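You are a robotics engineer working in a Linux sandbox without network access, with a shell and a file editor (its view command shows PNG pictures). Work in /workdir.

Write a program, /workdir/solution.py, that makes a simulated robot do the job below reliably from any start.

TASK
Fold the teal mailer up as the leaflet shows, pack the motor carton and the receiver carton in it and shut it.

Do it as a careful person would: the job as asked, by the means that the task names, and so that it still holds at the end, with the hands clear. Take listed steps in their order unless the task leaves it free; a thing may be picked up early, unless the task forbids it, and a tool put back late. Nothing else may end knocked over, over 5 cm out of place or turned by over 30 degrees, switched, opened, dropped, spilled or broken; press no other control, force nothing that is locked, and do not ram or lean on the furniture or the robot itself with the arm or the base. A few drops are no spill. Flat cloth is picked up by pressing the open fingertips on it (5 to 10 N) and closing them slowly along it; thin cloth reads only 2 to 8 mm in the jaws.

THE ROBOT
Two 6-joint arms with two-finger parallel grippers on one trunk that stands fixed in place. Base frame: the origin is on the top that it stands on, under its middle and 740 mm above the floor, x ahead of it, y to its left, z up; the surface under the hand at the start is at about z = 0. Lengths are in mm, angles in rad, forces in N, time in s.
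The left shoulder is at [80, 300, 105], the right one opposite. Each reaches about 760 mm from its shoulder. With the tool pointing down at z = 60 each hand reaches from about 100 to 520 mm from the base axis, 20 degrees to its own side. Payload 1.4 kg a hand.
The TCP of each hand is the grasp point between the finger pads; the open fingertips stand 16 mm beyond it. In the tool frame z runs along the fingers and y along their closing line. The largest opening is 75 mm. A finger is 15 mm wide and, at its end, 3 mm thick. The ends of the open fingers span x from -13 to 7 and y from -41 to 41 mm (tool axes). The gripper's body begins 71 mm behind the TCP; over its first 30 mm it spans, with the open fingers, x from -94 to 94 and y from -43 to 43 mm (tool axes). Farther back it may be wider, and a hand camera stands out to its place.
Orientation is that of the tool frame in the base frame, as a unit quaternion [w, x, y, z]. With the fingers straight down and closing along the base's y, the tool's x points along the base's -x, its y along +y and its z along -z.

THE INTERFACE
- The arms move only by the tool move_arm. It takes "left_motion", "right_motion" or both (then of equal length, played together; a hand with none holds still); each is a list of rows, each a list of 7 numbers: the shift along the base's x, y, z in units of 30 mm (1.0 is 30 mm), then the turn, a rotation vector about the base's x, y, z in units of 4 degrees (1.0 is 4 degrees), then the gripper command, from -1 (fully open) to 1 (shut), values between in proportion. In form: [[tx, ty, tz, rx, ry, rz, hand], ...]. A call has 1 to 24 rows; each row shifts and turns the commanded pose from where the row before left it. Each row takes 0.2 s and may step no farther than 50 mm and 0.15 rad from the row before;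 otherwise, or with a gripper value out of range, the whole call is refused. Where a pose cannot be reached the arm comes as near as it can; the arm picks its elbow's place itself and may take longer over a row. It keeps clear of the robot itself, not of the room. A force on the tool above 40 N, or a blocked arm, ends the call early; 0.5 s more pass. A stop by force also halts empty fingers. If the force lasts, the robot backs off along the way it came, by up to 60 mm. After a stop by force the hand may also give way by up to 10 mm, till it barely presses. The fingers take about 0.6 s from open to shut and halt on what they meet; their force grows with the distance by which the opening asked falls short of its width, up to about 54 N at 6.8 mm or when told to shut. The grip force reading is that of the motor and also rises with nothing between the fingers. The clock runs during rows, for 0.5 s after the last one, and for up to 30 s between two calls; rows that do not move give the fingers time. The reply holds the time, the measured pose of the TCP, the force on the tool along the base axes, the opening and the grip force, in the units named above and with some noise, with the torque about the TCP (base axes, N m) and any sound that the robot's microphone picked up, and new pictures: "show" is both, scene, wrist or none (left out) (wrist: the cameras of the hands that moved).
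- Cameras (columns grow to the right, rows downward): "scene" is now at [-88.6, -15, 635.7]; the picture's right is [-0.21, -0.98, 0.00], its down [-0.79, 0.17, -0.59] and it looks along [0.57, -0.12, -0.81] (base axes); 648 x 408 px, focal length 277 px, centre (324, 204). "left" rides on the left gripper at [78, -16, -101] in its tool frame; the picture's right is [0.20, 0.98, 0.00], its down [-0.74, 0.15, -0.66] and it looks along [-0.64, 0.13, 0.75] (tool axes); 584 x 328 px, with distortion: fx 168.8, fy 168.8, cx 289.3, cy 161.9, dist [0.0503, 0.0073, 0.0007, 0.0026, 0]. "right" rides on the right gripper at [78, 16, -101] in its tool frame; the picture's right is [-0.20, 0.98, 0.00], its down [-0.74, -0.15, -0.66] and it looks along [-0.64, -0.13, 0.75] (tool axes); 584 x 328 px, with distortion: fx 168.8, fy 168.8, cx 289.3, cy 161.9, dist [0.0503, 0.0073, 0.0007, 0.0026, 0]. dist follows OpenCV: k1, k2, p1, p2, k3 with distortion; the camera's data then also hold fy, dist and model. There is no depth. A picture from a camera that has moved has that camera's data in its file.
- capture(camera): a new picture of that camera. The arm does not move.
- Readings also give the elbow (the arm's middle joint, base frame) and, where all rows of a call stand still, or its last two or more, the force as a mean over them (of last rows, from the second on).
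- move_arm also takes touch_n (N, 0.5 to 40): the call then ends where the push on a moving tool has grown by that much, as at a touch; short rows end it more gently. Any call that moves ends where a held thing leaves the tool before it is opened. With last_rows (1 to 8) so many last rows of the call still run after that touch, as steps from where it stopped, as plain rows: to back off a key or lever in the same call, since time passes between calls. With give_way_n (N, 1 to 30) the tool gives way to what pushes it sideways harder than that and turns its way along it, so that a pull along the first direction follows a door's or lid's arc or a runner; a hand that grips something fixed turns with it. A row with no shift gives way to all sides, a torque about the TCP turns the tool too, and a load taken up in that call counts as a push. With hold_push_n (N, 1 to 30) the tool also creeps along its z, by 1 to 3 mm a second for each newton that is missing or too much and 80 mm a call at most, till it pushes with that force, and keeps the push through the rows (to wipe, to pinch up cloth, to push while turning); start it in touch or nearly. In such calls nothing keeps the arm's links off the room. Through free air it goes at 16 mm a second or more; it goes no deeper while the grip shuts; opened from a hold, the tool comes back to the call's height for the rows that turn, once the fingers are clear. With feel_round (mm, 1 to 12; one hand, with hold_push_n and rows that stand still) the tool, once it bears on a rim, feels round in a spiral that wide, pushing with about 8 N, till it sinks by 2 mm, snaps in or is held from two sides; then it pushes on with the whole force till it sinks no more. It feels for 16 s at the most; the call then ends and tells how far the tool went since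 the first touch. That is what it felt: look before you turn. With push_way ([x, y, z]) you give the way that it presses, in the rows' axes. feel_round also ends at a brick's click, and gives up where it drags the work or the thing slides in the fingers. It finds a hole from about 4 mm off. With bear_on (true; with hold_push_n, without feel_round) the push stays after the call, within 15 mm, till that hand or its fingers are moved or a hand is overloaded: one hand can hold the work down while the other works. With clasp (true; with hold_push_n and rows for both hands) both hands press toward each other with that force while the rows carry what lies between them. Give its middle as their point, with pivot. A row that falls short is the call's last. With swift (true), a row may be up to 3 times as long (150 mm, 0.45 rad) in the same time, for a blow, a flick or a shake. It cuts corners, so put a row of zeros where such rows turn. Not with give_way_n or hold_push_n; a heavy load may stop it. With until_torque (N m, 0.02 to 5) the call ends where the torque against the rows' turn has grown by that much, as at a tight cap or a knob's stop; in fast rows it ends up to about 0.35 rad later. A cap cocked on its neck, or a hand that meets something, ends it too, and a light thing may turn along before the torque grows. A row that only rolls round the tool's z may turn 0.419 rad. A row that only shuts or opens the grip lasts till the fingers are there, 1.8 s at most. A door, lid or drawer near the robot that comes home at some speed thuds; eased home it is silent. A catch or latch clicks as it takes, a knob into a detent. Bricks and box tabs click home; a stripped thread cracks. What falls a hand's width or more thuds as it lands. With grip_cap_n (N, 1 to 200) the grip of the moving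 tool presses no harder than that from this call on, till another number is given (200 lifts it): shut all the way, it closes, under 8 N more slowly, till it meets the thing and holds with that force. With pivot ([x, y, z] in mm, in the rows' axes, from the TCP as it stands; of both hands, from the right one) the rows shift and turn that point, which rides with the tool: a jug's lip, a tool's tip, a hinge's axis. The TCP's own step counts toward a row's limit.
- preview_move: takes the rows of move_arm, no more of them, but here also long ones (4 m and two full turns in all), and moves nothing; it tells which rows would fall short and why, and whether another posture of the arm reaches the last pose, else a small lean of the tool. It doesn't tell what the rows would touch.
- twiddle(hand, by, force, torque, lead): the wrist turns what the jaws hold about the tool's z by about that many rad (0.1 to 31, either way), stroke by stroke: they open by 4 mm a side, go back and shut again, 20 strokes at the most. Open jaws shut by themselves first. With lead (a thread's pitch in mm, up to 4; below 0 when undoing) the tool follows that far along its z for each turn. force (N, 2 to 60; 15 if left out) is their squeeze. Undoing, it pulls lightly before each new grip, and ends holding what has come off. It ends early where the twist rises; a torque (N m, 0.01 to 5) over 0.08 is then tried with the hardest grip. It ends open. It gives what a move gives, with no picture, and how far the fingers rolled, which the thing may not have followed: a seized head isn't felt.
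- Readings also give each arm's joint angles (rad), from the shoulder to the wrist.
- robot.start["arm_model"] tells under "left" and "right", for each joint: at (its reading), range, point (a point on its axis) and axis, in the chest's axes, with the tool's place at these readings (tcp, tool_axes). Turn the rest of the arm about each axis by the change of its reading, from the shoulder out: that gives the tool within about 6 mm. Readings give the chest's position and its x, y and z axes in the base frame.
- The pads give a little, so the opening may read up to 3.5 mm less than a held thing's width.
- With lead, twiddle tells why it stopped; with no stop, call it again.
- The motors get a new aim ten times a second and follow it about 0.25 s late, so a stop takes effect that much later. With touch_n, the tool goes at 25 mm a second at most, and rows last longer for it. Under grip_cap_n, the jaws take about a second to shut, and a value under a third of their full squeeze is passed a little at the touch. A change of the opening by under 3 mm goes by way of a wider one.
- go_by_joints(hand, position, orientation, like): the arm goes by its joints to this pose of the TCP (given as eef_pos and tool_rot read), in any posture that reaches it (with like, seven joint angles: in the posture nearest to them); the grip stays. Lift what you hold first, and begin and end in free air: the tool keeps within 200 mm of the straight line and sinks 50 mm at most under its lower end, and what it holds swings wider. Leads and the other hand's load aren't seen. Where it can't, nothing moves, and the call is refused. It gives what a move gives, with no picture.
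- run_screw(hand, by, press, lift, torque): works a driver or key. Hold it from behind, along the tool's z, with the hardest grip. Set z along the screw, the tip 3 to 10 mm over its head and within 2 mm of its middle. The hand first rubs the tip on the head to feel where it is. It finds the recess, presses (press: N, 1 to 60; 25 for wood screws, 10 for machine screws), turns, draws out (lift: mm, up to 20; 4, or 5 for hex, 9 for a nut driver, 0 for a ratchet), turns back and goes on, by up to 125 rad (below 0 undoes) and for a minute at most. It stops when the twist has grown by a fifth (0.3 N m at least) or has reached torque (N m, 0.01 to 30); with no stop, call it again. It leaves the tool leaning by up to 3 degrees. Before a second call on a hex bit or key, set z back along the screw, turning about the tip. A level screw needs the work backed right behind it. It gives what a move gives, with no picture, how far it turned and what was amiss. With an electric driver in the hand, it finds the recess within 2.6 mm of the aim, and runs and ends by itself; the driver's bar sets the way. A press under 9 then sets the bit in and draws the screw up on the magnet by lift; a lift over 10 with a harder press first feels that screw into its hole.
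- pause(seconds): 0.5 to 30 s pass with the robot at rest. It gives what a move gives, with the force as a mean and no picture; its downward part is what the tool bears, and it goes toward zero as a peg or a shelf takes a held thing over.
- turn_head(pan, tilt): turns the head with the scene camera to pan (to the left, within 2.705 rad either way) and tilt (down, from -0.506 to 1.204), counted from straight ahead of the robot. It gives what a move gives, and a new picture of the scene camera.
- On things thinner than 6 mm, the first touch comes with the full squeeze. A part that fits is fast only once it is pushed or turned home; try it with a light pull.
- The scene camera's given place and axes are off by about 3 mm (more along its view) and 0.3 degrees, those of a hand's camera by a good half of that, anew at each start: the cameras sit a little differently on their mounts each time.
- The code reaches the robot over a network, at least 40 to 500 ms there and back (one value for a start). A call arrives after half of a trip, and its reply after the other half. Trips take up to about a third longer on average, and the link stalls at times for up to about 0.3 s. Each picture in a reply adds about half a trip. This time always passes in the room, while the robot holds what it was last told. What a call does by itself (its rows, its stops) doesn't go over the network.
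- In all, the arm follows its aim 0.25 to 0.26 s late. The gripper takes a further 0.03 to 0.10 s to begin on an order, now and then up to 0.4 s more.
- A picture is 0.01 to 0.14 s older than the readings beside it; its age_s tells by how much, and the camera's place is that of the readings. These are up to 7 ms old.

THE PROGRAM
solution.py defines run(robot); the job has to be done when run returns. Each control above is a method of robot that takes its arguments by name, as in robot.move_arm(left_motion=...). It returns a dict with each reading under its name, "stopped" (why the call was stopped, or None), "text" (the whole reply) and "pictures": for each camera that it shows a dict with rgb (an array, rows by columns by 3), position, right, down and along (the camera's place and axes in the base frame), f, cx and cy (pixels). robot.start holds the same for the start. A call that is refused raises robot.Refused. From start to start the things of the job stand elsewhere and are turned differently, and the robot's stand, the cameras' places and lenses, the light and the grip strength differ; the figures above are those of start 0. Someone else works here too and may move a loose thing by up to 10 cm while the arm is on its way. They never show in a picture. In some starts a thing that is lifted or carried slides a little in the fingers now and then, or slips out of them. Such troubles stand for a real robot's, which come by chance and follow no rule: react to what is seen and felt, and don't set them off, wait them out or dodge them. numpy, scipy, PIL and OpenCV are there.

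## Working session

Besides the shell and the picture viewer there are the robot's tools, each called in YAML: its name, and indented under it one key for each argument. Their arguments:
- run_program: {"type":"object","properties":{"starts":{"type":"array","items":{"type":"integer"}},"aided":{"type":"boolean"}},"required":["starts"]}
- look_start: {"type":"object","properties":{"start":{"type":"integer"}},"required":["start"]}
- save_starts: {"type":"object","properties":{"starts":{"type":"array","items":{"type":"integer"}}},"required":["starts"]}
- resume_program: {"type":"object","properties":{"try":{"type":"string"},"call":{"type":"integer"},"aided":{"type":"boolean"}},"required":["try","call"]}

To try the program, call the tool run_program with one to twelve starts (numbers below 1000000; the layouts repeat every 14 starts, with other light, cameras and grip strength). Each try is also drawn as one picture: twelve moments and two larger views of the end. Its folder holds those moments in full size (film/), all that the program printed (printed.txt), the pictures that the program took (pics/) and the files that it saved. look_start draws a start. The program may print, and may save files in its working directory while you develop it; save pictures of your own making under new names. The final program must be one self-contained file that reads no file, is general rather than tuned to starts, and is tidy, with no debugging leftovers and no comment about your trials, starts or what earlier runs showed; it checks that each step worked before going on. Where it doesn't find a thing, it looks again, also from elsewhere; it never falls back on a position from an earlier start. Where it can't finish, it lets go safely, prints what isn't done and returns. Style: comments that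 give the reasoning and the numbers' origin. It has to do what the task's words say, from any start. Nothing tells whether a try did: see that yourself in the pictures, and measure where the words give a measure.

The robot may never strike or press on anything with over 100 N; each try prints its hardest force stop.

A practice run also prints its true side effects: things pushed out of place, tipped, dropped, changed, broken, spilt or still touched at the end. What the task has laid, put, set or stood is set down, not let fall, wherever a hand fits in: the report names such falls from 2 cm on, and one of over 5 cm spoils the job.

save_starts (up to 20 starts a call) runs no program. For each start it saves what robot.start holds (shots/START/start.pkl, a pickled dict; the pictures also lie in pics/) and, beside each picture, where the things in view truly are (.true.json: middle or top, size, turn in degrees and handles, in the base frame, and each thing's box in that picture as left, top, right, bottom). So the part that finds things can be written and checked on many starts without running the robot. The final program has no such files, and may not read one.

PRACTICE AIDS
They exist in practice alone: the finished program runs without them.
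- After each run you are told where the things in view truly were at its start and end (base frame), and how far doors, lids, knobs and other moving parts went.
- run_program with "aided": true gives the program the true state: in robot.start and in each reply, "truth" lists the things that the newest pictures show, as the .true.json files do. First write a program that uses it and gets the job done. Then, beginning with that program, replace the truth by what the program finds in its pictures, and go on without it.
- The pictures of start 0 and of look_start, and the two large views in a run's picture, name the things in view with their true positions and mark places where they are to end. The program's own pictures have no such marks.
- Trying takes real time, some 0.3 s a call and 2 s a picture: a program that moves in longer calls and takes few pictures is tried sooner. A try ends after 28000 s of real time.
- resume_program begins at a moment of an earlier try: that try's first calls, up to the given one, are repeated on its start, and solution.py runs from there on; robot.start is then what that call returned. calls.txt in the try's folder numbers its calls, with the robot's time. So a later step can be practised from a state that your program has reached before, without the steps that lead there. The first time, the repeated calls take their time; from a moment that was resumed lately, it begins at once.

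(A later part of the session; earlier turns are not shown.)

run_program:
  starts: [114,115,116,117,118,119,120,121,122,123,124,125]
  aided: true

```text
start 114: the program ran to its end; ended at 757 s after 382 calls; force stops 0; side effects: none; picture: runs/073_start114/film.png
truly, at the start (base frame, mm): teal mailer middle [168.0, -101.0, 2.0], turned 112.0 degrees; motor carton middle [224.0, -439.0, 10.0], turned -119.0 degrees; teal mailer inside top [164.0, -103.0, 3.0], turned 112.0 degrees; receiver carton middle [6.0, 126.0, 9.0], turned -68.0 degrees; new propeller middle [192.0, -635.0, 17.0], turned 90.0 degrees; propeller block middle [192.0, -635.0, 9.0], turned 90.0 degrees; scrap tray middle [52.0, -620.0, 11.0], turned 90.0 degrees; wire guard middle [87.0, -850.0, 93.0], turned 90.0 degrees; cracked propeller middle [87.0, -850.0, 67.0], turned 90.0 degrees; teal mailer right front ear middle [201.0, 22.0, 2.0], turned to -0.0 degrees (shut 90.0, open 0.0); teal mailer left inner wall middle [237.0, -268.0, 2.0], turned to -0.0 degrees (shut 90.0, open 0.0); teal mailer right inner wall middle [99.0, 66.0, 2.0], turned to -0.0 degrees (shut 90.0, open 0.0); teal mailer right wall top middle [112.0, 36.0, 2.0], turned to -0.0 degrees (shut 90.0, open 0.0); teal mailer front wall middle [241.0, -71.0, 2.0], turned to 0.0 degrees (shut 90.0, open 0.0); teal mailer right outer wall middle [124.0, 4.0, 2.0], turned to -0.0 degrees (shut 90.0, open 0.0); teal mailer left wall top middle [224.0, -238.0, 2.0], turned to -0.0 degrees (shut 90.0, open 0.0)
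truly, at the end (base frame, mm): teal mailer right wall top middle [231.0, -91.0, 63.0], turned to 85.4 degrees (shut 90.0, open 0.0); teal mailer left wall top middle [260.0, 66.0, 63.0], turned to 84.6 degrees (shut 90.0, open 0.0); teal mailer right outer wall middle [231.0, -95.0, 32.0], turned to 89.6 degrees (shut 90.0, open 0.0); teal mailer left outer wall middle [261.0, 70.0, 32.0], turned to 89.6 degrees (shut 90.0, open 0.0); teal mailer right inner wall middle [232.0, -88.0, 33.0], turned to 93.9 degrees (shut 90.0, open 0.0); teal mailer left inner wall middle [259.0, 63.0, 34.0], turned to 94.7 degrees (shut 90.0, open 0.0); teal mailer front wall middle [197.0, -4.0, 32.0], turned to 89.2 degrees (shut 90.0, open 0.0); teal mailer lid middle [246.0, -13.0, 60.0], turned to 92.0 degrees (shut 90.0, open 0.0); teal mailer tuck flap middle [200.0, -4.0, 31.0], turned to 87.5 degrees (shut 90.0, open 0.0); new propeller middle [192.0, -635.0, 17.0], turned 90.0 degrees; propeller block middle [192.0, -635.0, 9.0], turned 90.0 degrees; scrap tray middle [52.0, -620.0, 11.0], turned 90.0 degrees; mailer leaflet middle [-225.0, -169.0, 133.0], turned 103.0 degrees
truly, parts that move: teal mailer right front ear turns from 90 (shut) to 0 (open) degrees: -0 at the start, -23.6 to 163.2 on the way, 89.4 at the end; teal mailer left inner wall turns from 90 (shut) to 0 (open) degrees: -0 at the start, -0 to 109.6 on the way, 94.7 at the end; teal mailer right inner wall turns from 90 (shut) to 0 (open) degrees: -0 at the start, -0 to 109.3 on the way, 93.9 at the end; teal mailer right wall top turns from 90 (shut) to 0 (open) degrees: -0 at the start, -0 to 99 on the way, 85.4 at the end; teal mailer front wall turns from 90 (shut) to 0 (open) degrees: 0 at the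 start, 0 to 145.6 on the way, 89.2 at the end; teal mailer right outer wall turns from 90 (shut) to 0 (open) degrees: -0 at the start, -0.3 to 90.4 on the way, 89.6 at the end; teal mailer left wall top turns from 90 (shut) to 0 (open) degrees: -0 at the start, -0 to 99 on the way, 84.6 at the end; teal mailer left outer wall turns from 90 (shut) to 0 (open) degrees: -0 at the start, -0.1 to 90.4 on the way, 89.6 at the end
DONE

start 115: the program ran to its end; ended at 702 s after 360 calls; force stops 0; side effects: none; picture: runs/073_start115/film.png
truly, at the start (base frame, mm): teal mailer middle [175.0, -112.0, 2.0], turned 53.0 degrees; motor carton middle [293.0, -361.0, 10.0], turned -180.0 degrees; teal mailer inside top [172.0, -110.0, 3.0], turned 53.0 degrees; receiver carton middle [257.0, 241.0, 9.0], turned -106.0 degrees; teal mailer front wall middle [238.0, -159.0, 2.0], turned to 0.0 degrees (shut 90.0, open 0.0); teal mailer left front ear middle [177.0, -240.0, 2.0], turned to -0.0 degrees (shut 90.0, open 0.0); teal mailer right front ear middle [298.0, -77.0, 2.0], turned to -0.0 degrees (shut 90.0, open 0.0); teal mailer right inner wall middle [282.0, 33.0, 2.0], turned to -0.0 degrees (shut 90.0, open 0.0); teal mailer left outer wall middle [107.0, -204.0, 2.0], turned to -0.0 degrees (shut 90.0, open 0.0); teal mailer right outer wall middle [243.0, -20.0, 2.0], turned to -0.0 degrees (shut 90.0, open 0.0); teal mailer right wall top middle [263.0, 7.0, 2.0], turned to -0.0 degrees (shut 90.0, open 0.0); teal mailer left wall top middle [87.0, -231.0, 2.0], turned to -0.0 degrees (shut 90.0, open 0.0); new propeller middle [242.0, -585.0, 17.0], turned 90.0 degrees; propeller block middle [242.0, -585.0, 9.0], turned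 90.0 degrees; teal mailer left inner wall middle [67.0, -257.0, 2.0], turned to -0.0 degrees (shut 90.0, open 0.0); teal mailer right back ear middle [172.0, 16.0, 2.0], turned to 0.0 degrees (shut 90.0, open 0.0)
truly, at the end (base frame, mm): teal mailer left wall top middle [260.0, 63.0, 63.0], turned to 83.9 degrees (shut 90.0, open 0.0); teal mailer right wall top middle [230.0, -94.0, 63.0], turned to 82.4 degrees (shut 90.0, open 0.0); teal mailer left outer wall middle [261.0, 67.0, 32.0], turned to 89.6 degrees (shut 90.0, open 0.0); teal mailer right outer wall middle [229.0, -97.0, 32.0], turned to 89.6 degrees (shut 90.0, open 0.0); teal mailer left inner wall middle [259.0, 60.0, 34.0], turned to 95.4 degrees (shut 90.0, open 0.0); teal mailer right inner wall middle [231.0, -90.0, 34.0], turned to 96.8 degrees (shut 90.0, open 0.0); teal mailer front wall middle [197.0, -6.0, 32.0], turned to 89.2 degrees (shut 90.0, open 0.0); teal mailer lid middle [246.0, -15.0, 60.0], turned to 91.8 degrees (shut 90.0, open 0.0); new propeller middle [242.0, -585.0, 17.0], turned 90.0 degrees; propeller block middle [242.0, -585.0, 9.0], turned 90.0 degrees; scrap tray middle [102.0, -570.0, 11.0], turned 90.0 degrees
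truly, parts that move: teal mailer front wall turns from 90 (shut) to 0 (open) degrees: 0 at the start, 0 to 145.5 on the way, 89.2 at the end; teal mailer left front ear turns from 90 (shut) to 0 (open) degrees: -0 at the start, -23.2 to 161.7 on the way, 89.4 at the end; teal mailer right front ear turns from 90 (shut) to 0 (open) degrees: -0 at the start, -23.2 to 161.5 on the way, 89.4 at the end; teal mailer right inner wall turns from 90 (shut) to 0 (open) degrees: -0 at the start, -0 to 109.3 on the way, 96.8 at the end; teal mailer left outer wall turns from 90 (shut) to 0 (open) degrees: -0 at the start, -0.1 to 90.4 on the way, 89.6 at the end; teal mailer right outer wall turns from 90 (shut) to 0 (open) degrees: -0 at the start, -0 to 90.4 on the way, 89.6 at the end; teal mailer right wall top turns from 90 (shut) to 0 (open) degrees: -0 at the start, -0 to 99.1 on the way, 82.4 at the end; teal mailer left wall top turns from 90 (shut) to 0 (open) degrees: -0 at the start, -0 to 98.7 on the way, 83.9 at the end
DONE

start 116: the program ran to its end; ended at 684 s after 373 calls; force stops 0; side effects: none; picture: runs/073_start116/film.png
truly, at the start (base frame, mm): teal mailer middle [282.0, -81.0, 2.0], turned 55.0 degrees; motor carton middle [251.0, -448.0, 10.0], turned -119.0 degrees; teal mailer inside top [279.0, -79.0, 3.0], turned 55.0 degrees; receiver carton middle [308.0, 159.0, 9.0], turned 37.0 degrees; scrap tray middle [152.0, -620.0, 11.0], turned 90.0 degrees; new propeller middle [292.0, -635.0, 17.0], turned 90.0 degrees; teal mailer right inner wall middle [385.0, 67.0, 2.0], turned to -0.0 degrees (shut 90.0, open 0.0); teal mailer right wall top middle [366.0, 40.0, 2.0], turned to -0.0 degrees (shut 90.0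, open 0.0); teal mailer right back ear middle [276.0, 46.0, 2.0], turned to 0.0 degrees (shut 90.0, open 0.0); teal mailer right lid wing middle [207.0, 86.0, 2.0], turned to 0.0 degrees (shut 90.0, open 0.0); teal mailer right outer wall middle [347.0, 12.0, 2.0], turned to -0.0 degrees (shut 90.0, open 0.0); teal mailer left inner wall middle [179.0, -230.0, 2.0], turned to -0.0 degrees (shut 90.0, open 0.0); wire guard middle [187.0, -850.0, 93.0], turned 90.0 degrees; cracked propeller middle [187.0, -850.0, 67.0], turned 90.0 degrees; teal mailer left wall top middle [197.0, -203.0, 2.0], turned to -0.0 degrees (shut 90.0, open 0.0); teal mailer left front ear middle [288.0, -209.0, 2.0], turned to -0.0 degrees (shut 90.0, open 0.0)
truly, at the end (base frame, mm): teal mailer left wall top middle [258.0, 64.0, 63.0], turned to 88.0 degrees (shut 90.0, open 0.0); teal mailer right wall top middle [233.0, -95.0, 63.0], turned to 81.9 degrees (shut 90.0, open 0.0); teal mailer left outer wall middle [258.0, 67.0, 32.0], turned to 89.5 degrees (shut 90.0, open 0.0); teal mailer right outer wall middle [232.0, -98.0, 32.0], turned to 89.6 degrees (shut 90.0, open 0.0); teal mailer left inner wall middle [257.0, 60.0, 33.0], turned to 91.3 degrees (shut 90.0, open 0.0); teal mailer right inner wall middle [233.0, -91.0, 34.0], turned to 97.4 degrees (shut 90.0, open 0.0); teal mailer lid middle [246.0, -16.0, 60.0], turned to 91.9 degrees (shut 90.0, open 0.0); teal mailer front wall middle [196.0, -8.0, 32.0], turned to 88.9 degrees (shut 90.0, open 0.0); teal mailer tuck flap middle [200.0, -8.0, 31.0], turned to 87.6 degrees (shut 90.0, open 0.0); scrap tray middle [152.0, -620.0, 11.0], turned 90.0 degrees; mailer leaflet middle [-170.0, -194.0, 133.0], turned 93.0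 degrees; new propeller middle [292.0, -635.0, 17.0], turned 90.0 degrees; propeller block middle [292.0, -635.0, 9.0], turned 90.0 degrees
truly, parts that move: teal mailer right inner wall turns from 90 (shut) to 0 (open) degrees: -0 at the start, -0 to 100.8 on the way, 97.4 at the end; teal mailer right wall top turns from 90 (shut) to 0 (open) degrees: -0 at the start, -0 to 98.9 on the way, 81.9 at the end; teal mailer right back ear turns from 90 (shut) to 0 (open) degrees: 0 at the start, -37.2 to 169.6 on the way, 89.4 at the end; teal mailer right lid wing turns from 90 (shut) to 0 (open) degrees: 0 at the start, 0 to 172 on the way, 94.7 at the end; teal mailer right outer wall turns from 90 (shut) to 0 (open) degrees: -0 at the start, -0 to 90.5 on the way, 89.6 at the end; teal mailer left inner wall turns from 90 (shut) to 0 (open) degrees: -0 at the start, -0 to 109.2 on the way, 91.3 at the end; teal mailer left wall top turns from 90 (shut) to 0 (open) degrees: -0 at the start, -0 to 98.6 on the way, 88 at the end; teal mailer left front ear turns from 90 (shut) to 0 (open) degrees: -0 at the start, -19.7 to 166.7 on the way, 89.4 at the end
folding the right wing: the mailer has not come along
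DONE

start 117: the program ran to its end; ended at 886 s after 372 calls; force stops 0; side effects: none; picture: runs/073_start117/film.png
truly, at the start (base frame, mm): teal mailer middle [183.0, -43.0, 2.0], turned 79.0 degrees; motor carton middle [268.0, -310.0, 10.0], turned -176.0 degrees; teal mailer inside top [179.0, -42.0, 3.0], turned 79.0 degrees; receiver carton middle [253.0, 306.0, 9.0], turned 109.0 degrees; teal mailer left front ear middle [241.0, -157.0, 2.0], turned to -0.0 degrees (shut 90.0, open 0.0); teal mailer right inner wall middle [217.0, 135.0, 2.0], turned to -0.0 degrees (shut 90.0, open 0.0); teal mailer left inner wall middle [149.0, -221.0, 2.0], turned to -0.0 degrees (shut 90.0, open 0.0); teal mailer right wall top middle [211.0, 102.0, 2.0], turned to -0.0 degrees (shut 90.0, open 0.0); teal mailer left wall top middle [155.0, -188.0, 2.0], turned to -0.0 degrees (shut 90.0, open 0.0); teal mailer front wall middle [261.0, -58.0, 2.0], turned to 0.0 degrees (shut 90.0, open 0.0); teal mailer left outer wall middle [162.0, -155.0, 2.0], turned to -0.0 degrees (shut 90.0, open 0.0); teal mailer right front ear middle [279.0, 42.0, 2.0], turned to -0.0 degrees (shut 90.0, open 0.0); teal mailer right outer wall middle [205.0, 69.0, 2.0], turned to -0.0 degrees (shut 90.0, open 0.0); new propeller middle [242.0, -585.0, 17.0], turned 90.0 degrees; propeller block middle [242.0, -585.0, 9.0], turned 90.0 degrees; teal mailer right back ear middle [126.0, 71.0, 2.0], turned to 0.0 degrees (shut 90.0, open 0.0)
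truly, at the end (base frame, mm): teal mailer left wall top middle [257.0, 64.0, 63.0], turned to 81.5 degrees (shut 90.0, open 0.0); teal mailer right wall top middle [230.0, -94.0, 63.0], turned to 84.6 degrees (shut 90.0, open 0.0); teal mailer left outer wall middle [257.0, 68.0, 32.0], turned to 89.6 degrees (shut 90.0, open 0.0); teal mailer left inner wall middle [256.0, 61.0, 34.0], turned to 97.8 degrees (shut 90.0, open 0.0); teal mailer right outer wall middle [230.0, -97.0, 32.0], turned to 89.6 degrees (shut 90.0, open 0.0); teal mailer right inner wall middle [231.0, -90.0, 34.0], turned to 94.7 degrees (shut 90.0, open 0.0); teal mailer lid middle [245.0, -15.0, 60.0], turned to 92.3 degrees (shut 90.0, open 0.0); teal mailer front wall middle [195.0, -7.0, 32.0], turned to 89.3 degrees (shut 90.0, open 0.0); teal mailer tuck flap middle [198.0, -7.0, 31.0], turned to 87.2 degrees (shut 90.0, open 0.0); teal mailer back wall middle [292.0, -23.0, 32.0], turned to 90.5 degrees (shut 90.0, open 0.0); new propeller middle [242.0, -585.0, 17.0], turned 90.0 degrees; propeller block middle [242.0, -585.0, 9.0], turned 90.0 degrees; scrap tray middle [102.0, -570.0, 11.0], turned 90.0 degrees; mailer leaflet middle [-183.0, -57.0, 133.0], turned 96.0 degrees
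truly, parts that move: teal mailer left front ear turns from 90 (shut) to 0 (open) degrees: -0 at the start, -19.5 to 161 on the way, 89.4 at the end; teal mailer right inner wall turns from 90 (shut) to 0 (open) degrees: -0 at the start, -0 to 108.8 on the way, 94.7 at the end; teal mailer left inner wall turns from 90 (shut) to 0 (open) degrees: -0 at the start, -0 to 109.2 on the way, 97.8 at the end; teal mailer right wall top turns from 90 (shut) to 0 (open) degrees: -0 at the start, -0 to 98.4 on the way, 84.6 at the end; teal mailer left wall top turns from 90 (shut) to 0 (open) degrees: -0 at the start, -0 to 99 on the way, 81.5 at the end; teal mailer front wall turns from 90 (shut) to 0 (open) degrees: 0 at the start, 0 to 143.8 on the way, 89.3 at the end; teal mailer left outer wall turns from 90 (shut) to 0 (open) degrees: -0 at the start, -0.1 to 90.4 on the way, 89.6 at the end; teal mailer right front ear turns from 90 (shut) to 0 (open) degrees: -0 at the start, -19.5 to 164.9 on the way, 89.4 at the end
DONE

start 118: the program ran to its end; ended at 814 s after 359 calls; force stops 0; side effects: none; picture: runs/073_start118/film.png
truly, at the start (base frame, mm): teal mailer middle [261.0, -83.0, 2.0], turned 99.0 degrees; motor carton middle [277.0, -357.0, 10.0], turned -53.0 degrees; teal mailer inside top [257.0, -84.0, 3.0], turned 99.0 degrees; receiver carton middle [250.0, 218.0, 9.0], turned -4.0 degrees; teal mailer left inner wall middle [288.0, -262.0, 2.0], turned to -0.0 degrees (shut 90.0, open 0.0); teal mailer left front ear middle [353.0, -171.0, 2.0], turned to -0.0 degrees (shut 90.0, open 0.0); teal mailer left wall top middle [283.0, -229.0, 2.0], turned to -0.0 degrees (shut 90.0, open 0.0); teal mailer left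 outer wall middle [278.0, -196.0, 2.0], turned to -0.0 degrees (shut 90.0, open 0.0); teal mailer left back ear middle [199.0, -195.0, 2.0], turned to 0.0 degrees (shut 90.0, open 0.0); teal mailer front wall middle [339.0, -71.0, 2.0], turned to 0.0 degrees (shut 90.0, open 0.0); teal mailer right inner wall middle [233.0, 96.0, 2.0], turned to -0.0 degrees (shut 90.0, open 0.0); teal mailer right front ear middle [322.0, 29.0, 2.0], turned to -0.0 degrees (shut 90.0, open 0.0); teal mailer right wall top middle [238.0, 63.0, 2.0], turned to -0.0 degrees (shut 90.0, open 0.0); teal mailer left lid wing middle [120.0, -200.0, 2.0], turned to 0.0 degrees (shut 90.0, open 0.0); teal mailer back wall middle [182.0, -95.0, 2.0], turned to -0.0 degrees (shut 90.0, open 0.0); teal mailer right outer wall middle [243.0, 30.0, 2.0], turned to -0.0 degrees (shut 90.0, open 0.0)
truly, at the end (base frame, mm): teal mailer left wall top middle [260.0, 65.0, 63.0], turned to 83.0 degrees (shut 90.0, open 0.0); teal mailer right wall top middle [232.0, -93.0, 63.0], turned to 83.4 degrees (shut 90.0, open 0.0); teal mailer left outer wall middle [260.0, 68.0, 32.0], turned to 89.6 degrees (shut 90.0, open 0.0); teal mailer left inner wall middle [259.0, 61.0, 34.0], turned to 96.3 degrees (shut 90.0, open 0.0); teal mailer right outer wall middle [231.0, -97.0, 32.0], turned to 89.6 degrees (shut 90.0, open 0.0); teal mailer right inner wall middle [232.0, -90.0, 34.0], turned to 95.9 degrees (shut 90.0, open 0.0); teal mailer front wall middle [197.0, -6.0, 32.0], turned to 89.2 degrees (shut 90.0, open 0.0); teal mailer lid middle [247.0, -15.0, 60.0], turned to 92.1 degrees (shut 90.0, open 0.0); teal mailer tuck flap middle [200.0, -6.0, 31.0], turned to 87.4 degrees (shut 90.0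, open 0.0); scrap tray middle [152.0, -620.0, 11.0], turned 90.0 degrees; new propeller middle [292.0, -635.0, 17.0], turned 90.0 degrees; propeller block middle [292.0, -635.0, 9.0], turned 90.0 degrees; mailer leaflet middle [-171.0, -65.0, 133.0], turned 86.0 degrees
truly, parts that move: teal mailer left inner wall turns from 90 (shut) to 0 (open) degrees: -0 at the start, -0 to 109.6 on the way, 96.3 at the end; teal mailer left front ear turns from 90 (shut) to 0 (open) degrees: -0 at the start, -23.9 to 165.7 on the way, 89.4 at the end; teal mailer left wall top turns from 90 (shut) to 0 (open) degrees: -0 at the start, -0 to 99.3 on the way, 83 at the end; teal mailer left outer wall turns from 90 (shut) to 0 (open) degrees: -0 at the start, -0.1 to 90.4 on the way, 89.6 at the end; teal mailer left back ear turns from 90 (shut) to 0 (open) degrees: 0 at the start, -34.7 to 172 on the way, 89.4 at the end; teal mailer front wall turns from 90 (shut) to 0 (open) degrees: 0 at the start, 0 to 145.7 on the way, 89.2 at the end; teal mailer right inner wall turns from 90 (shut) to 0 (open) degrees: -0 at the start, -0 to 109.2 on the way, 95.9 at the end; teal mailer right front ear turns from 90 (shut) to 0 (open) degrees: -0 at the start, -23.9 to 160.8 on the way, 89.4 at the end
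DONE

start 119: the program ran to its end; ended at 717 s after 378 calls; force stops 0; side effects: none; picture: runs/073_start119/film.png
truly, at the start (base frame, mm): teal mailer middle [168.0, -59.0, 2.0], turned 61.0 degrees; motor carton middle [264.0, -241.0, 10.0], turned -136.0 degrees; teal mailer inside top [164.0, -58.0, 3.0], turned 61.0 degrees; receiver carton middle [101.0, 179.0, 9.0], turned 1.0 degrees; teal mailer right inner wall middle [255.0, 99.0, 2.0], turned to -0.0 degrees (shut 90.0, open 0.0); teal mailer left front ear middle [187.0, -186.0, 2.0], turned to -0.0 degrees (shut 90.0, open 0.0); teal mailer front wall middle [237.0, -98.0, 2.0], turned to 0.0 degrees (shut 90.0, open 0.0); teal mailer right wall top middle [239.0, 70.0, 2.0], turned to -0.0 degrees (shut 90.0, open 0.0); teal mailer right outer wall middle [223.0, 40.0, 2.0], turned to -0.0 degrees (shut 90.0, open 0.0); teal mailer right front ear middle [285.0, -8.0, 2.0], turned to -0.0 degrees (shut 90.0, open 0.0); teal mailer left outer wall middle [113.0, -159.0, 2.0], turned to -0.0 degrees (shut 90.0, open 0.0); teal mailer left wall top middle [96.0, -189.0, 2.0], turned to -0.0 degrees (shut 90.0, open 0.0); new propeller middle [242.0, -585.0, 17.0], turned 90.0 degrees; teal mailer left inner wall middle [80.0, -218.0, 2.0], turned to -0.0 degrees (shut 90.0, open 0.0); propeller block middle [242.0, -585.0, 9.0], turned 90.0 degrees; teal mailer right back ear middle [148.0, 67.0, 2.0], turned to 0.0 degrees (shut 90.0, open 0.0)
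truly, at the end (base frame, mm): teal mailer left wall top middle [259.0, 57.0, 63.0], turned to 82.6 degrees (shut 90.0, open 0.0); teal mailer right wall top middle [235.0, -101.0, 63.0], turned to 83.2 degrees (shut 90.0, open 0.0); teal mailer left outer wall middle [259.0, 61.0, 32.0], turned to 89.6 degrees (shut 90.0, open 0.0); teal mailer right outer wall middle [235.0, -105.0, 32.0], turned to 89.6 degrees (shut 90.0, open 0.0); teal mailer left inner wall middle [258.0, 54.0, 34.0], turned to 96.7 degrees (shut 90.0, open 0.0); teal mailer right inner wall middle [236.0, -98.0, 34.0], turned to 96.1 degrees (shut 90.0, open 0.0); teal mailer lid middle [248.0, -22.0, 60.0], turned to 92.3 degrees (shut 90.0, open 0.0); teal mailer front wall middle [198.0, -15.0, 32.0], turned to 89.2 degrees (shut 90.0, open 0.0); teal mailer tuck flap middle [202.0, -15.0, 31.0], turned to 87.2 degrees (shut 90.0, open 0.0); teal mailer back wall middle [295.0, -29.0, 32.0], turned to 90.5 degrees (shut 90.0, open 0.0); new propeller middle [242.0, -585.0, 17.0], turned 90.0 degrees; propeller block middle [242.0, -585.0, 9.0], turned 90.0 degrees; scrap tray middle [102.0, -570.0, 11.0], turned 90.0 degrees; mailer leaflet middle [-180.0, 29.0, 133.0], turned 88.0 degrees
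truly, parts that move: teal mailer right inner wall turns from 90 (shut) to 0 (open) degrees: -0 at the start, -0 to 109.2 on the way, 96.1 at the end; teal mailer left front ear turns from 90 (shut) to 0 (open) degrees: -0 at the start, -22.6 to 163.3 on the way, 89.4 at the end; teal mailer front wall turns from 90 (shut) to 0 (open) degrees: 0 at the start, 0 to 145.2 on the way, 89.2 at the end; teal mailer right wall top turns from 90 (shut) to 0 (open) degrees: -0 at the start, -0 to 98.4 on the way, 83.2 at the end; teal mailer right outer wall turns from 90 (shut) to 0 (open) degrees: -0 at the start, -0 to 90.4 on the way, 89.6 at the end; teal mailer right front ear turns from 90 (shut) to 0 (open) degrees: -0 at the start, -22.6 to 168.5 on the way, 89.4 at the end; teal mailer left outer wall turns from 90 (shut) to 0 (open) degrees: -0 at the start, -0.1 to 90.4 on the way, 89.6 at the end; teal mailer left wall top turns from 90 (shut) to 0 (open) degrees: -0 at the start, -0 to 99.2 on the way, 82.6 at the end
folding the right wing: the mailer has not come along
DONE

start 120: the program ran to its end; ended at 754 s after 390 calls; force stops 0; side effects: none; picture: runs/073_start120/film.png
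truly, at the start (base frame, mm): teal mailer middle [206.0, -107.0, 2.0], turned 95.0 degrees; motor carton middle [228.0, -418.0, 10.0], turned 145.0 degrees; teal mailer inside top [202.0, -108.0, 3.0], turned 95.0 degrees; receiver carton middle [1.0, 131.0, 9.0], turned 98.0 degrees; new propeller middle [192.0, -635.0, 17.0], turned 90.0 degrees; propeller block middle [192.0, -635.0, 9.0], turned 90.0 degrees; scrap tray middle [52.0, -620.0, 11.0], turned 90.0 degrees; wire guard middle [87.0, -850.0, 93.0], turned 90.0 degrees; cracked propeller middle [87.0, -850.0, 67.0], turned 90.0 degrees; teal mailer right inner wall middle [190.0, 73.0, 2.0], turned to -0.0 degrees (shut 90.0, open 0.0); teal mailer right front ear middle [275.0, 0.0, 2.0], turned to -0.0 degrees (shut 90.0, open 0.0); teal mailer right wall top middle [193.0, 40.0, 2.0], turned to -0.0 degrees (shut 90.0, open 0.0); teal mailer left inner wall middle [222.0, -287.0, 2.0], turned to -0.0 degrees (shut 90.0, open 0.0); teal mailer right outer wall middle [196.0, 6.0, 2.0], turned to -0.0 degrees (shut 90.0, open 0.0); teal mailer left wall top middle [219.0, -255.0, 2.0], turned to -0.0 degrees (shut 90.0, open 0.0); teal mailer left outer wall middle [216.0, -221.0, 2.0], turned to -0.0 degrees (shut 90.0, open 0.0)
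truly, at the end (base frame, mm): teal mailer right wall top middle [235.0, -101.0, 62.0], turned to 92.4 degrees (shut 90.0, open 0.0); teal mailer left wall top middle [262.0, 57.0, 63.0], turned to 82.3 degrees (shut 90.0, open 0.0); teal mailer right outer wall middle [235.0, -104.0, 32.0], turned to 89.5 degrees (shut 90.0, open 0.0); teal mailer right inner wall middle [236.0, -97.0, 33.0], turned to 86.9 degrees (shut 90.0, open 0.0); teal mailer left outer wall middle [262.0, 60.0, 32.0], turned to 89.6 degrees (shut 90.0, open 0.0); teal mailer left inner wall middle [261.0, 53.0, 34.0], turned to 97.0 degrees (shut 90.0, open 0.0); teal mailer lid middle [249.0, -22.0, 60.0], turned to 91.8 degrees (shut 90.0, open 0.0); teal mailer front wall middle [200.0, -14.0, 32.0], turned to 89.2 degrees (shut 90.0, open 0.0); teal mailer tuck flap middle [203.0, -14.0, 31.0], turned to 87.8 degrees (shut 90.0, open 0.0); new propeller middle [192.0, -635.0, 17.0], turned 90.0 degrees; propeller block middle [192.0, -635.0, 9.0], turned 90.0 degrees; scrap tray middle [52.0, -620.0, 11.0], turned 90.0 degrees
truly, parts that move: teal mailer right inner wall turns from 90 (shut) to 0 (open) degrees: -0 at the start, -0 to 109.2 on the way, 86.9 at the end; teal mailer right front ear turns from 90 (shut) to 0 (open) degrees: -0 at the start, -19.9 to 161.2 on the way, 89.4 at the end; teal mailer right wall top turns from 90 (shut) to 0 (open) degrees: -0 at the start, -0 to 99.1 on the way, 92.4 at the end; teal mailer left inner wall turns from 90 (shut) to 0 (open) degrees: -0 at the start, -0 to 109.2 on the way, 97 at the end; teal mailer right outer wall turns from 90 (shut) to 0 (open) degrees: -0 at the start, -1.2 to 90.4 on the way, 89.5 at the end; teal mailer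 left wall top turns from 90 (shut) to 0 (open) degrees: -0 at the start, -0 to 99 on the way, 82.3 at the end; teal mailer left outer wall turns from 90 (shut) to 0 (open) degrees: -0 at the start, -0.1 to 90.4 on the way, 89.6 at the end; teal mailer left back ear turns from 90 (shut) to 0 (open) degrees: 0 at the start, -35.7 to 172 on the way, 89.4 at the end
DONE

start 121: the program ran to its end; ended at 828 s after 393 calls; force stops 0; side effects: none; picture: runs/073_start121/film.png
truly, at the start (base frame, mm): teal mailer middle [197.0, -100.0, 2.0], turned 127.0 degrees; motor carton middle [221.0, -440.0, 10.0], turned -150.0 degrees; teal mailer inside top [194.0, -103.0, 3.0], turned 127.0 degrees; receiver carton middle [170.0, 207.0, 9.0], turned -2.0 degrees; new propeller middle [242.0, -635.0, 17.0], turned 90.0 degrees; propeller block middle [242.0, -635.0, 9.0], turned 90.0 degrees; scrap tray middle [102.0, -620.0, 11.0], turned 90.0 degrees; wire guard middle [137.0, -850.0, 93.0], turned 90.0 degrees; cracked propeller middle [137.0, -850.0, 67.0], turned 90.0 degrees; teal mailer right front ear middle [199.0, 27.0, 2.0], turned to -0.0 degrees (shut 90.0, open 0.0); teal mailer left lid wing middle [127.0, -270.0, 2.0], turned to 0.0 degrees (shut 90.0, open 0.0); teal mailer front wall middle [260.0, -53.0, 2.0], turned to 0.0 degrees (shut 90.0, open 0.0); testbed leaflet middle [-137.0, -850.0, 133.0], turned 90.0 degrees; teal mailer left inner wall middle [305.0, -245.0, 2.0], turned to -0.0 degrees (shut 90.0, open 0.0); teal mailer left back ear middle [195.0, -228.0, 2.0], turned to 0.0 degrees (shut 90.0, open 0.0); teal mailer right inner wall middle [89.0, 45.0, 2.0], turned to -0.0 degrees (shut 90.0, open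 0.0)
truly, at the end (base frame, mm): teal mailer left wall top middle [265.0, 65.0, 63.0], turned to 82.2 degrees (shut 90.0, open 0.0); teal mailer left front ear middle [237.0, 70.0, 31.0], turned to 89.4 degrees (shut 90.0, open 0.0); teal mailer right wall top middle [237.0, -93.0, 63.0], turned to 82.0 degrees (shut 90.0, open 0.0); teal mailer left outer wall middle [266.0, 68.0, 32.0], turned to 89.6 degrees (shut 90.0, open 0.0); teal mailer right outer wall middle [236.0, -96.0, 32.0], turned to 89.6 degrees (shut 90.0, open 0.0); teal mailer left inner wall middle [265.0, 61.0, 34.0], turned to 97.1 degrees (shut 90.0, open 0.0); teal mailer right inner wall middle [237.0, -89.0, 34.0], turned to 97.3 degrees (shut 90.0, open 0.0); teal mailer front wall middle [202.0, -5.0, 32.0], turned to 88.5 degrees (shut 90.0, open 0.0); teal mailer tuck flap middle [206.0, -6.0, 31.0], turned to 87.3 degrees (shut 90.0, open 0.0); teal mailer lid middle [252.0, -14.0, 60.0], turned to 92.2 degrees (shut 90.0, open 0.0); new propeller middle [242.0, -635.0, 17.0], turned 90.0 degrees; propeller block middle [242.0, -635.0, 9.0], turned 90.0 degrees; scrap tray middle [102.0, -620.0, 11.0], turned 90.0 degrees; mailer leaflet middle [-223.0, -173.0, 133.0], turned 93.0 degrees
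truly, parts that move: teal mailer right front ear turns from 90 (shut) to 0 (open) degrees: -0 at the start, -21.3 to 165.4 on the way, 89.4 at the end; teal mailer left lid wing turns from 90 (shut) to 0 (open) degrees: 0 at the start, 0 to 168.7 on the way, 91.8 at the end; teal mailer front wall turns from 90 (shut) to 0 (open) degrees: 0 at the start, 0 to 144.7 on the way, 88.5 at the end; teal mailer left inner wall turns from 90 (shut) to 0 (open) degrees: -0 at the start, -0 to 109.2 on the way, 97.1 at the end; teal mailer left back ear turns from 90 (shut) to 0 (open) degrees: 0 at the start, -42.3 to 171.8 on the way, 89.4 at the end; teal mailer right inner wall turns from 90 (shut) to 0 (open) degrees: -0 at the start, -0 to 109.6 on the way, 97.3 at the end; teal mailer left wall top turns from 90 (shut) to 0 (open) degrees: -0 at the start, -0 to 99.1 on the way, 82.2 at the end; teal mailer left outer wall turns from 90 (shut) to 0 (open) degrees: -0 at the start, -0.1 to 90.4 on the way, 89.6 at the end
folding the right side: the right outer wall has not come up
DONE

start 122: the program ran to its end; ended at 672 s after 369 calls; force stops 0; side effects: none; picture: runs/073_start122/film.png
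truly, at the start (base frame, mm): teal mailer middle [226.0, -113.0, 2.0], turned 106.0 degrees; motor carton middle [203.0, -392.0, 10.0], turned 64.0 degrees; teal mailer inside top [222.0, -114.0, 3.0], turned 106.0 degrees; receiver carton middle [222.0, 181.0, 9.0], turned -170.0 degrees; scrap tray middle [152.0, -570.0, 11.0], turned 90.0 degrees; new propeller middle [292.0, -585.0, 17.0], turned 90.0 degrees; propeller block middle [292.0, -585.0, 9.0], turned 90.0 degrees; wire guard middle [187.0, -800.0, 93.0], turned 90.0 degrees; cracked propeller middle [187.0, -800.0, 67.0], turned 90.0 degrees; teal mailer right front ear middle [273.0, 6.0, 2.0], turned to -0.0 degrees (shut 90.0, open 0.0); testbed leaflet middle [-87.0, -800.0, 133.0], turned 90.0 degrees; teal mailer right inner wall middle [176.0, 61.0, 2.0], turned to -0.0 degrees (shut 90.0, open 0.0); teal mailer left inner wall middle [277.0, -286.0, 2.0], turned to -0.0 degrees (shut 90.0, open 0.0); teal mailer right wall top middle [185.0, 29.0, 2.0], turned to -0.0 degrees (shut 90.0, open 0.0); teal mailer right outer wall middle [194.0, -3.0, 2.0], turned to -0.0 degrees (shut 90.0, open 0.0); teal mailer left wall top middle [268.0, -255.0, 2.0], turned to -0.0 degrees (shut 90.0, open 0.0)
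truly, at the end (base frame, mm): teal mailer left wall top middle [265.0, 64.0, 63.0], turned to 88.1 degrees (shut 90.0, open 0.0); teal mailer right wall top middle [236.0, -94.0, 63.0], turned to 81.8 degrees (shut 90.0, open 0.0); teal mailer left outer wall middle [265.0, 68.0, 32.0], turned to 89.5 degrees (shut 90.0, open 0.0); teal mailer left inner wall middle [264.0, 61.0, 33.0], turned to 91.2 degrees (shut 90.0, open 0.0); teal mailer right outer wall middle [236.0, -97.0, 32.0], turned to 89.6 degrees (shut 90.0, open 0.0); teal mailer right inner wall middle [237.0, -90.0, 34.0], turned to 97.4 degrees (shut 90.0, open 0.0); teal mailer front wall middle [202.0, -6.0, 32.0], turned to 89.2 degrees (shut 90.0, open 0.0); teal mailer tuck flap middle [205.0, -6.0, 31.0], turned to 87.6 degrees (shut 90.0, open 0.0); teal mailer lid middle [251.0, -15.0, 60.0], turned to 91.9 degrees (shut 90.0, open 0.0); teal mailer back wall middle [298.0, -23.0, 32.0], turned to 90.8 degrees (shut 90.0, open 0.0); scrap tray middle [152.0, -570.0, 11.0], turned 90.0 degrees; new propeller middle [292.0, -585.0, 17.0], turned 90.0 degrees; propeller block middle [292.0, -585.0, 9.0], turned 90.0 degrees; mailer leaflet middle [-165.0, -98.0, 133.0], turned 88.0 degrees
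truly, parts that move: teal mailer right front ear turns from 90 (shut) to 0 (open) degrees: -0 at the start, -20.9 to 163.6 on the way, 89.4 at the end; teal mailer right inner wall turns from 90 (shut) to 0 (open) degrees: -0 at the start, -0 to 108.7 on the way, 97.4 at the end; teal mailer left inner wall turns from 90 (shut) to 0 (open) degrees: -0 at the start, -0 to 109.4 on the way, 91.2 at the end; teal mailer right wall top turns from 90 (shut) to 0 (open) degrees: -0 at the start, -0 to 99.2 on the way, 81.8 at the end; teal mailer right outer wall turns from 90 (shut) to 0 (open) degrees: -0 at the start, -1.2 to 90.4 on the way, 89.6 at the end; teal mailer left wall top turns from 90 (shut) to 0 (open) degrees: -0 at the start, -0 to 98.8 on the way, 88.1 at the end; teal mailer left back ear turns from 90 (shut) to 0 (open) degrees: 0 at the start, -36.8 to 172 on the way, 89.4 at the end; teal mailer left outer wall turns from 90 (shut) to 0 (open) degrees: -0 at the start, -0.1 to 90.4 on the way, 89.5 at the end
DONE

start 123: the program ran to its end; ended at 736 s after 369 calls; force stops 0; side effects: none; picture: runs/073_start123/film.png
truly, at the start (base frame, mm): teal mailer middle [190.0, -40.0, 2.0], turned 84.0 degrees; motor carton middle [250.0, -351.0, 10.0], turned -55.0 degrees; teal mailer inside top [186.0, -40.0, 3.0], turned 84.0 degrees; receiver carton middle [37.0, 153.0, 9.0], turned 164.0 degrees; teal mailer left front ear middle [258.0, -149.0, 2.0], turned to -0.0 degrees (shut 90.0, open 0.0); teal mailer right inner wall middle [208.0, 140.0, 2.0], turned to -0.0 degrees (shut 90.0, open 0.0); teal mailer left inner wall middle [172.0, -220.0, 2.0], turned to -0.0 degrees (shut 90.0, open 0.0); teal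 mailer left wall top middle [176.0, -187.0, 2.0], turned to -0.0 degrees (shut 90.0, open 0.0); teal mailer left outer wall middle [179.0, -154.0, 2.0], turned to -0.0 degrees (shut 90.0, open 0.0); teal mailer right wall top middle [205.0, 107.0, 2.0], turned to -0.0 degrees (shut 90.0, open 0.0); teal mailer right front ear middle [278.0, 53.0, 2.0], turned to -0.0 degrees (shut 90.0, open 0.0); teal mailer front wall middle [269.0, -48.0, 2.0], turned to 0.0 degrees (shut 90.0, open 0.0); teal mailer right outer wall middle [201.0, 73.0, 2.0], turned to -0.0 degrees (shut 90.0, open 0.0); new propeller middle [242.0, -585.0, 17.0], turned 90.0 degrees; propeller block middle [242.0, -585.0, 9.0], turned 90.0 degrees; teal mailer left back ear middle [103.0, -133.0, 2.0], turned to 0.0 degrees (shut 90.0, open 0.0)
truly, at the end (base frame, mm): teal mailer left wall top middle [266.0, 63.0, 63.0], turned to 82.4 degrees (shut 90.0, open 0.0); teal mailer right wall top middle [239.0, -95.0, 63.0], turned to 82.0 degrees (shut 90.0, open 0.0); teal mailer left outer wall middle [266.0, 67.0, 32.0], turned to 89.6 degrees (shut 90.0, open 0.0); teal mailer right outer wall middle [239.0, -98.0, 32.0], turned to 89.6 degrees (shut 90.0, open 0.0); teal mailer left inner wall middle [265.0, 60.0, 34.0], turned to 96.9 degrees (shut 90.0, open 0.0); teal mailer right inner wall middle [240.0, -91.0, 34.0], turned to 97.3 degrees (shut 90.0, open 0.0); teal mailer front wall middle [204.0, -7.0, 32.0], turned to 89.2 degrees (shut 90.0, open 0.0); teal mailer tuck flap middle [207.0, -8.0, 31.0], turned to 87.5 degrees (shut 90.0, open 0.0); teal mailer lid middle [253.0, -16.0, 60.0], turned to 92.0 degrees (shut 90.0, open 0.0); new propeller middle [242.0, -585.0,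 17.0], turned 90.0 degrees; propeller block middle [242.0, -585.0, 9.0], turned 90.0 degrees; scrap tray middle [102.0, -570.0, 11.0], turned 90.0 degrees
truly, parts that move: teal mailer left front ear turns from 90 (shut) to 0 (open) degrees: -0 at the start, -17.3 to 161 on the way, 89.4 at the end; teal mailer right inner wall turns from 90 (shut) to 0 (open) degrees: -0 at the start, -0 to 109.4 on the way, 97.3 at the end; teal mailer left inner wall turns from 90 (shut) to 0 (open) degrees: -0 at the start, -0 to 109.1 on the way, 96.9 at the end; teal mailer left wall top turns from 90 (shut) to 0 (open) degrees: -0 at the start, -0 to 99.3 on the way, 82.4 at the end; teal mailer left outer wall turns from 90 (shut) to 0 (open) degrees: -0 at the start, -0.1 to 90.4 on the way, 89.6 at the end; teal mailer right wall top turns from 90 (shut) to 0 (open) degrees: -0 at the start, -0 to 98.4 on the way, 82 at the end; teal mailer right front ear turns from 90 (shut) to 0 (open) degrees: -0 at the start, -17.3 to 158.9 on the way, 89.4 at the end; teal mailer front wall turns from 90 (shut) to 0 (open) degrees: 0 at the start, 0 to 143 on the way, 89.2 at the end
DONE

start 124: the program ran to its end; ended at 634 s after 271 calls; force stops 0; side effects: spares box front is still touched; picture: runs/073_start124/film.png
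truly, at the start (base frame, mm): teal mailer middle [149.0, -77.0, 2.0], turned 98.0 degrees; motor carton middle [210.0, -409.0, 10.0], turned -162.0 degrees; teal mailer inside top [145.0, -77.0, 3.0], turned 98.0 degrees; receiver carton middle [193.0, 229.0, 9.0], turned 131.0 degrees; new propeller middle [192.0, -635.0, 17.0], turned 90.0 degrees; propeller block middle [192.0, -635.0, 9.0], turned 90.0 degrees; scrap tray middle [52.0, -620.0, 11.0], turned 90.0 degrees; teal mailer left inner wall middle [173.0, -256.0, 2.0], turned to -0.0 degrees (shut 90.0, open 0.0); teal mailer left wall top middle [168.0, -224.0, 2.0], turned to -0.0 degrees (shut 90.0, open 0.0); wire guard middle [87.0, -850.0, 93.0], turned 90.0 degrees; teal mailer right front ear middle [213.0, 34.0, 2.0], turned to -0.0 degrees (shut 90.0, open 0.0); teal mailer right inner wall middle [125.0, 102.0, 2.0], turned to -0.0 degrees (shut 90.0, open 0.0); teal mailer left outer wall middle [164.0, -190.0, 2.0], turned to -0.0 degrees (shut 90.0, open 0.0); teal mailer right wall top middle [130.0, 70.0, 2.0], turned to -0.0 degrees (shut 90.0, open 0.0); teal mailer left back ear middle [85.0, -188.0, 2.0], turned to 0.0 degrees (shut 90.0, open 0.0); teal mailer right outer wall middle [134.0, 36.0, 2.0], turned to -0.0 degrees (shut 90.0, open 0.0)
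truly, at the end (base frame, mm): teal mailer middle [257.0, -22.0, 2.0], turned -78.0 degrees; motor carton middle [210.0, -409.0, 10.0], turned -162.0 degrees; teal mailer inside top [261.0, -21.0, 3.0], turned -78.0 degrees; receiver carton middle [248.0, 288.0, 9.0], turned -130.0 degrees; teal mailer left wall top middle [241.0, 56.0, 63.0], turned to 82.4 degrees (shut 90.0, open 0.0); teal mailer left inner wall middle [242.0, 53.0, 34.0], turned to 96.9 degrees (shut 90.0, open 0.0); teal mailer left outer wall middle [240.0, 60.0, 33.0], turned to 89.6 degrees (shut 90.0, open 0.0); teal mailer front wall middle [209.0, -32.0, 32.0], turned to 90.1 degrees (shut 90.0, open 0.0); teal mailer left lid wing middle [284.0, 80.0, 110.0], turned to 1.0 degrees (shut 90.0, open 0.0); teal mailer back wall middle [305.0, -12.0, 33.0], turned to 90.3 degrees (shut 90.0, open 0.0); teal mailer lid middle [304.0, -12.0, 111.0], turned to 0.5 degrees (shut 90.0, open 0.0); teal mailer right front ear middle [247.0, -107.0, 31.0], turned to 86.2 degrees (shut 90.0, open 0.0); teal mailer right wall top middle [282.0, -141.0, 53.0], turned to 28.6 degrees (shut 90.0, open 0.0); teal mailer right back ear middle [301.0, -95.0, 31.0], turned to 88.9 degrees (shut 90.0, open 0.0); teal mailer right inner wall middle [277.0, -117.0, 72.0], turned to 69.2 degrees (shut 90.0, open 0.0); teal mailer tuck flap middle [302.0, -13.0, 185.0], turned to 0.8 degrees (shut 90.0, open 0.0)
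truly, parts that move: teal mailer left inner wall turns from 90 (shut) to 0 (open) degrees: -0 at the start, -0 to 99.1 on the way, 96.9 at the end; teal mailer left wall top turns from 90 (shut) to 0 (open) degrees: -0 at the start, -0 to 99.1 on the way, 82.4 at the end; teal mailer right front ear turns from 90 (shut) to 0 (open) degrees: -0 at the start, -20.3 to 164.5 on the way, 86.2 at the end; teal mailer right inner wall turns from 90 (shut) to 0 (open) degrees: -0 at the start, -0 to 118.9 on the way, 69.2 at the end; teal mailer left outer wall turns from 90 (shut) to 0 (open) degrees: -0 at the start, -0.1 to 90.4 on the way, 89.6 at the end; teal mailer right wall top turns from 90 (shut) to 0 (open) degrees: -0 at the start, -0 to 98.6 on the way, 28.6 at the end; teal mailer left back ear turns from 90 (shut) to 0 (open) degrees: 0 at the start, -34.7 to 172 on the way, 89.4 at the end; teal mailer right outer wall turns from 90 (shut) to 0 (open) degrees: -0 at the start, -0.2 to 90.4 on the way, 59.8 at the end
^^^^^^^^^^^^^^^^^^^^^^^^^^^^^^^^^^^^^^^^^^^^^^^^^^^^^^^^^^^^^^^^^^^^^^^^^^^
  File "solution.py", line 1683, in new
    fn(s,*a,**k); return old(s,*a,**k)
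                         ~~~^^^^^^^^^^
  File "solution.py", line 858, in until
    raise GiveUp(what)
<run_path>.GiveUp: folding the right side

start 125: the program ran to its end; ended at 753 s after 401 calls; force stops 0; side effects: none; picture: runs/073_start125/film.png
truly, at the start (base frame, mm): teal mailer middle [195.0, -122.0, 2.0], turned 102.0 degrees; motor carton middle [192.0, -415.0, 10.0], turned 43.0 degrees; teal mailer inside top [191.0, -123.0, 3.0], turned 102.0 degrees; receiver carton middle [89.0, 165.0, 9.0], turned 155.0 degrees; new propeller middle [242.0, -585.0, 17.0], turned 90.0 degrees; propeller block middle [242.0, -585.0, 9.0], turned 90.0 degrees; scrap tray middle [102.0, -570.0, 11.0], turned 90.0 degrees; wire guard middle [137.0, -800.0, 93.0], turned 90.0 degrees; cracked propeller middle [137.0, -800.0, 67.0], turned 90.0 degrees; teal mailer left inner wall middle [232.0, -299.0, 2.0], turned to -0.0 degrees (shut 90.0, open 0.0); teal mailer right front ear middle [250.0, -7.0, 2.0], turned to -0.0 degrees (shut 90.0, open 0.0); teal mailer right inner wall middle [157.0, 55.0, 2.0], turned to -0.0 degrees (shut 90.0, open 0.0); testbed leaflet middle [-137.0, -800.0, 133.0], turned 90.0 degrees; teal mailer left wall top middle [225.0, -267.0, 2.0], turned to -0.0 degrees (shut 90.0, open 0.0); teal mailer right wall top middle [164.0, 23.0, 2.0], turned to -0.0 degrees (shut 90.0, open 0.0); teal mailer right outer wall middle [171.0, -10.0, 2.0], turned to -0.0 degrees (shut 90.0, open 0.0)
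truly, at the end (base frame, mm): teal mailer left wall top middle [263.0, 62.0, 63.0], turned to 83.5 degrees (shut 90.0, open 0.0); teal mailer right wall top middle [236.0, -96.0, 63.0], turned to 82.0 degrees (shut 90.0, open 0.0); teal mailer left outer wall middle [264.0, 66.0, 32.0], turned to 89.6 degrees (shut 90.0, open 0.0); teal mailer right outer wall middle [235.0, -99.0, 32.0], turned to 89.6 degrees (shut 90.0, open 0.0); teal mailer left inner wall middle [262.0, 59.0, 34.0], turned to 95.8 degrees (shut 90.0, open 0.0); teal mailer right inner wall middle [236.0, -92.0, 34.0], turned to 97.2 degrees (shut 90.0, open 0.0); teal mailer front wall middle [201.0, -8.0, 32.0], turned to 89.3 degrees (shut 90.0, open 0.0); teal mailer tuck flap middle [204.0, -9.0, 31.0], turned to 87.0 degrees (shut 90.0, open 0.0); teal mailer lid middle [251.0, -17.0, 60.0], turned to 92.5 degrees (shut 90.0, open 0.0); new propeller middle [242.0, -585.0, 17.0], turned 90.0 degrees; propeller block middle [242.0, -585.0, 9.0], turned 90.0 degrees; scrap tray middle [102.0, -570.0, 11.0], turned 90.0 degrees; mailer leaflet middle [-197.0, -144.0, 133.0], turned 88.0 degrees
truly, parts that move: teal mailer left inner wall turns from 90 (shut) to 0 (open) degrees: -0 at the start, -0 to 99.2 on the way, 95.8 at the end; teal mailer right front ear turns from 90 (shut) to 0 (open) degrees: -0 at the start, -18.7 to 161.5 on the way, 89.4 at the end; teal mailer right inner wall turns from 90 (shut) to 0 (open) degrees: -0 at the start, -0 to 109.2 on the way, 97.2 at the end; teal mailer left wall top turns from 90 (shut) to 0 (open) degrees: -0 at the start, -0 to 99 on the way, 83.5 at the end; teal mailer right wall top turns from 90 (shut) to 0 (open) degrees: -0 at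 the start, -0 to 98.2 on the way, 82 at the end; teal mailer right outer wall turns from 90 (shut) to 0 (open) degrees: -0 at the start, -0.1 to 90.4 on the way, 89.6 at the end; teal mailer left outer wall turns from 90 (shut) to 0 (open) degrees: -0 at the start, -0.1 to 90.4 on the way, 89.6 at the end; teal mailer left back ear turns from 90 (shut) to 0 (open) degrees: 0 at the start, -35.3 to 171.9 on the way, 89.4 at the end
packing the motor carton: the motor carton has moved
DONE
```

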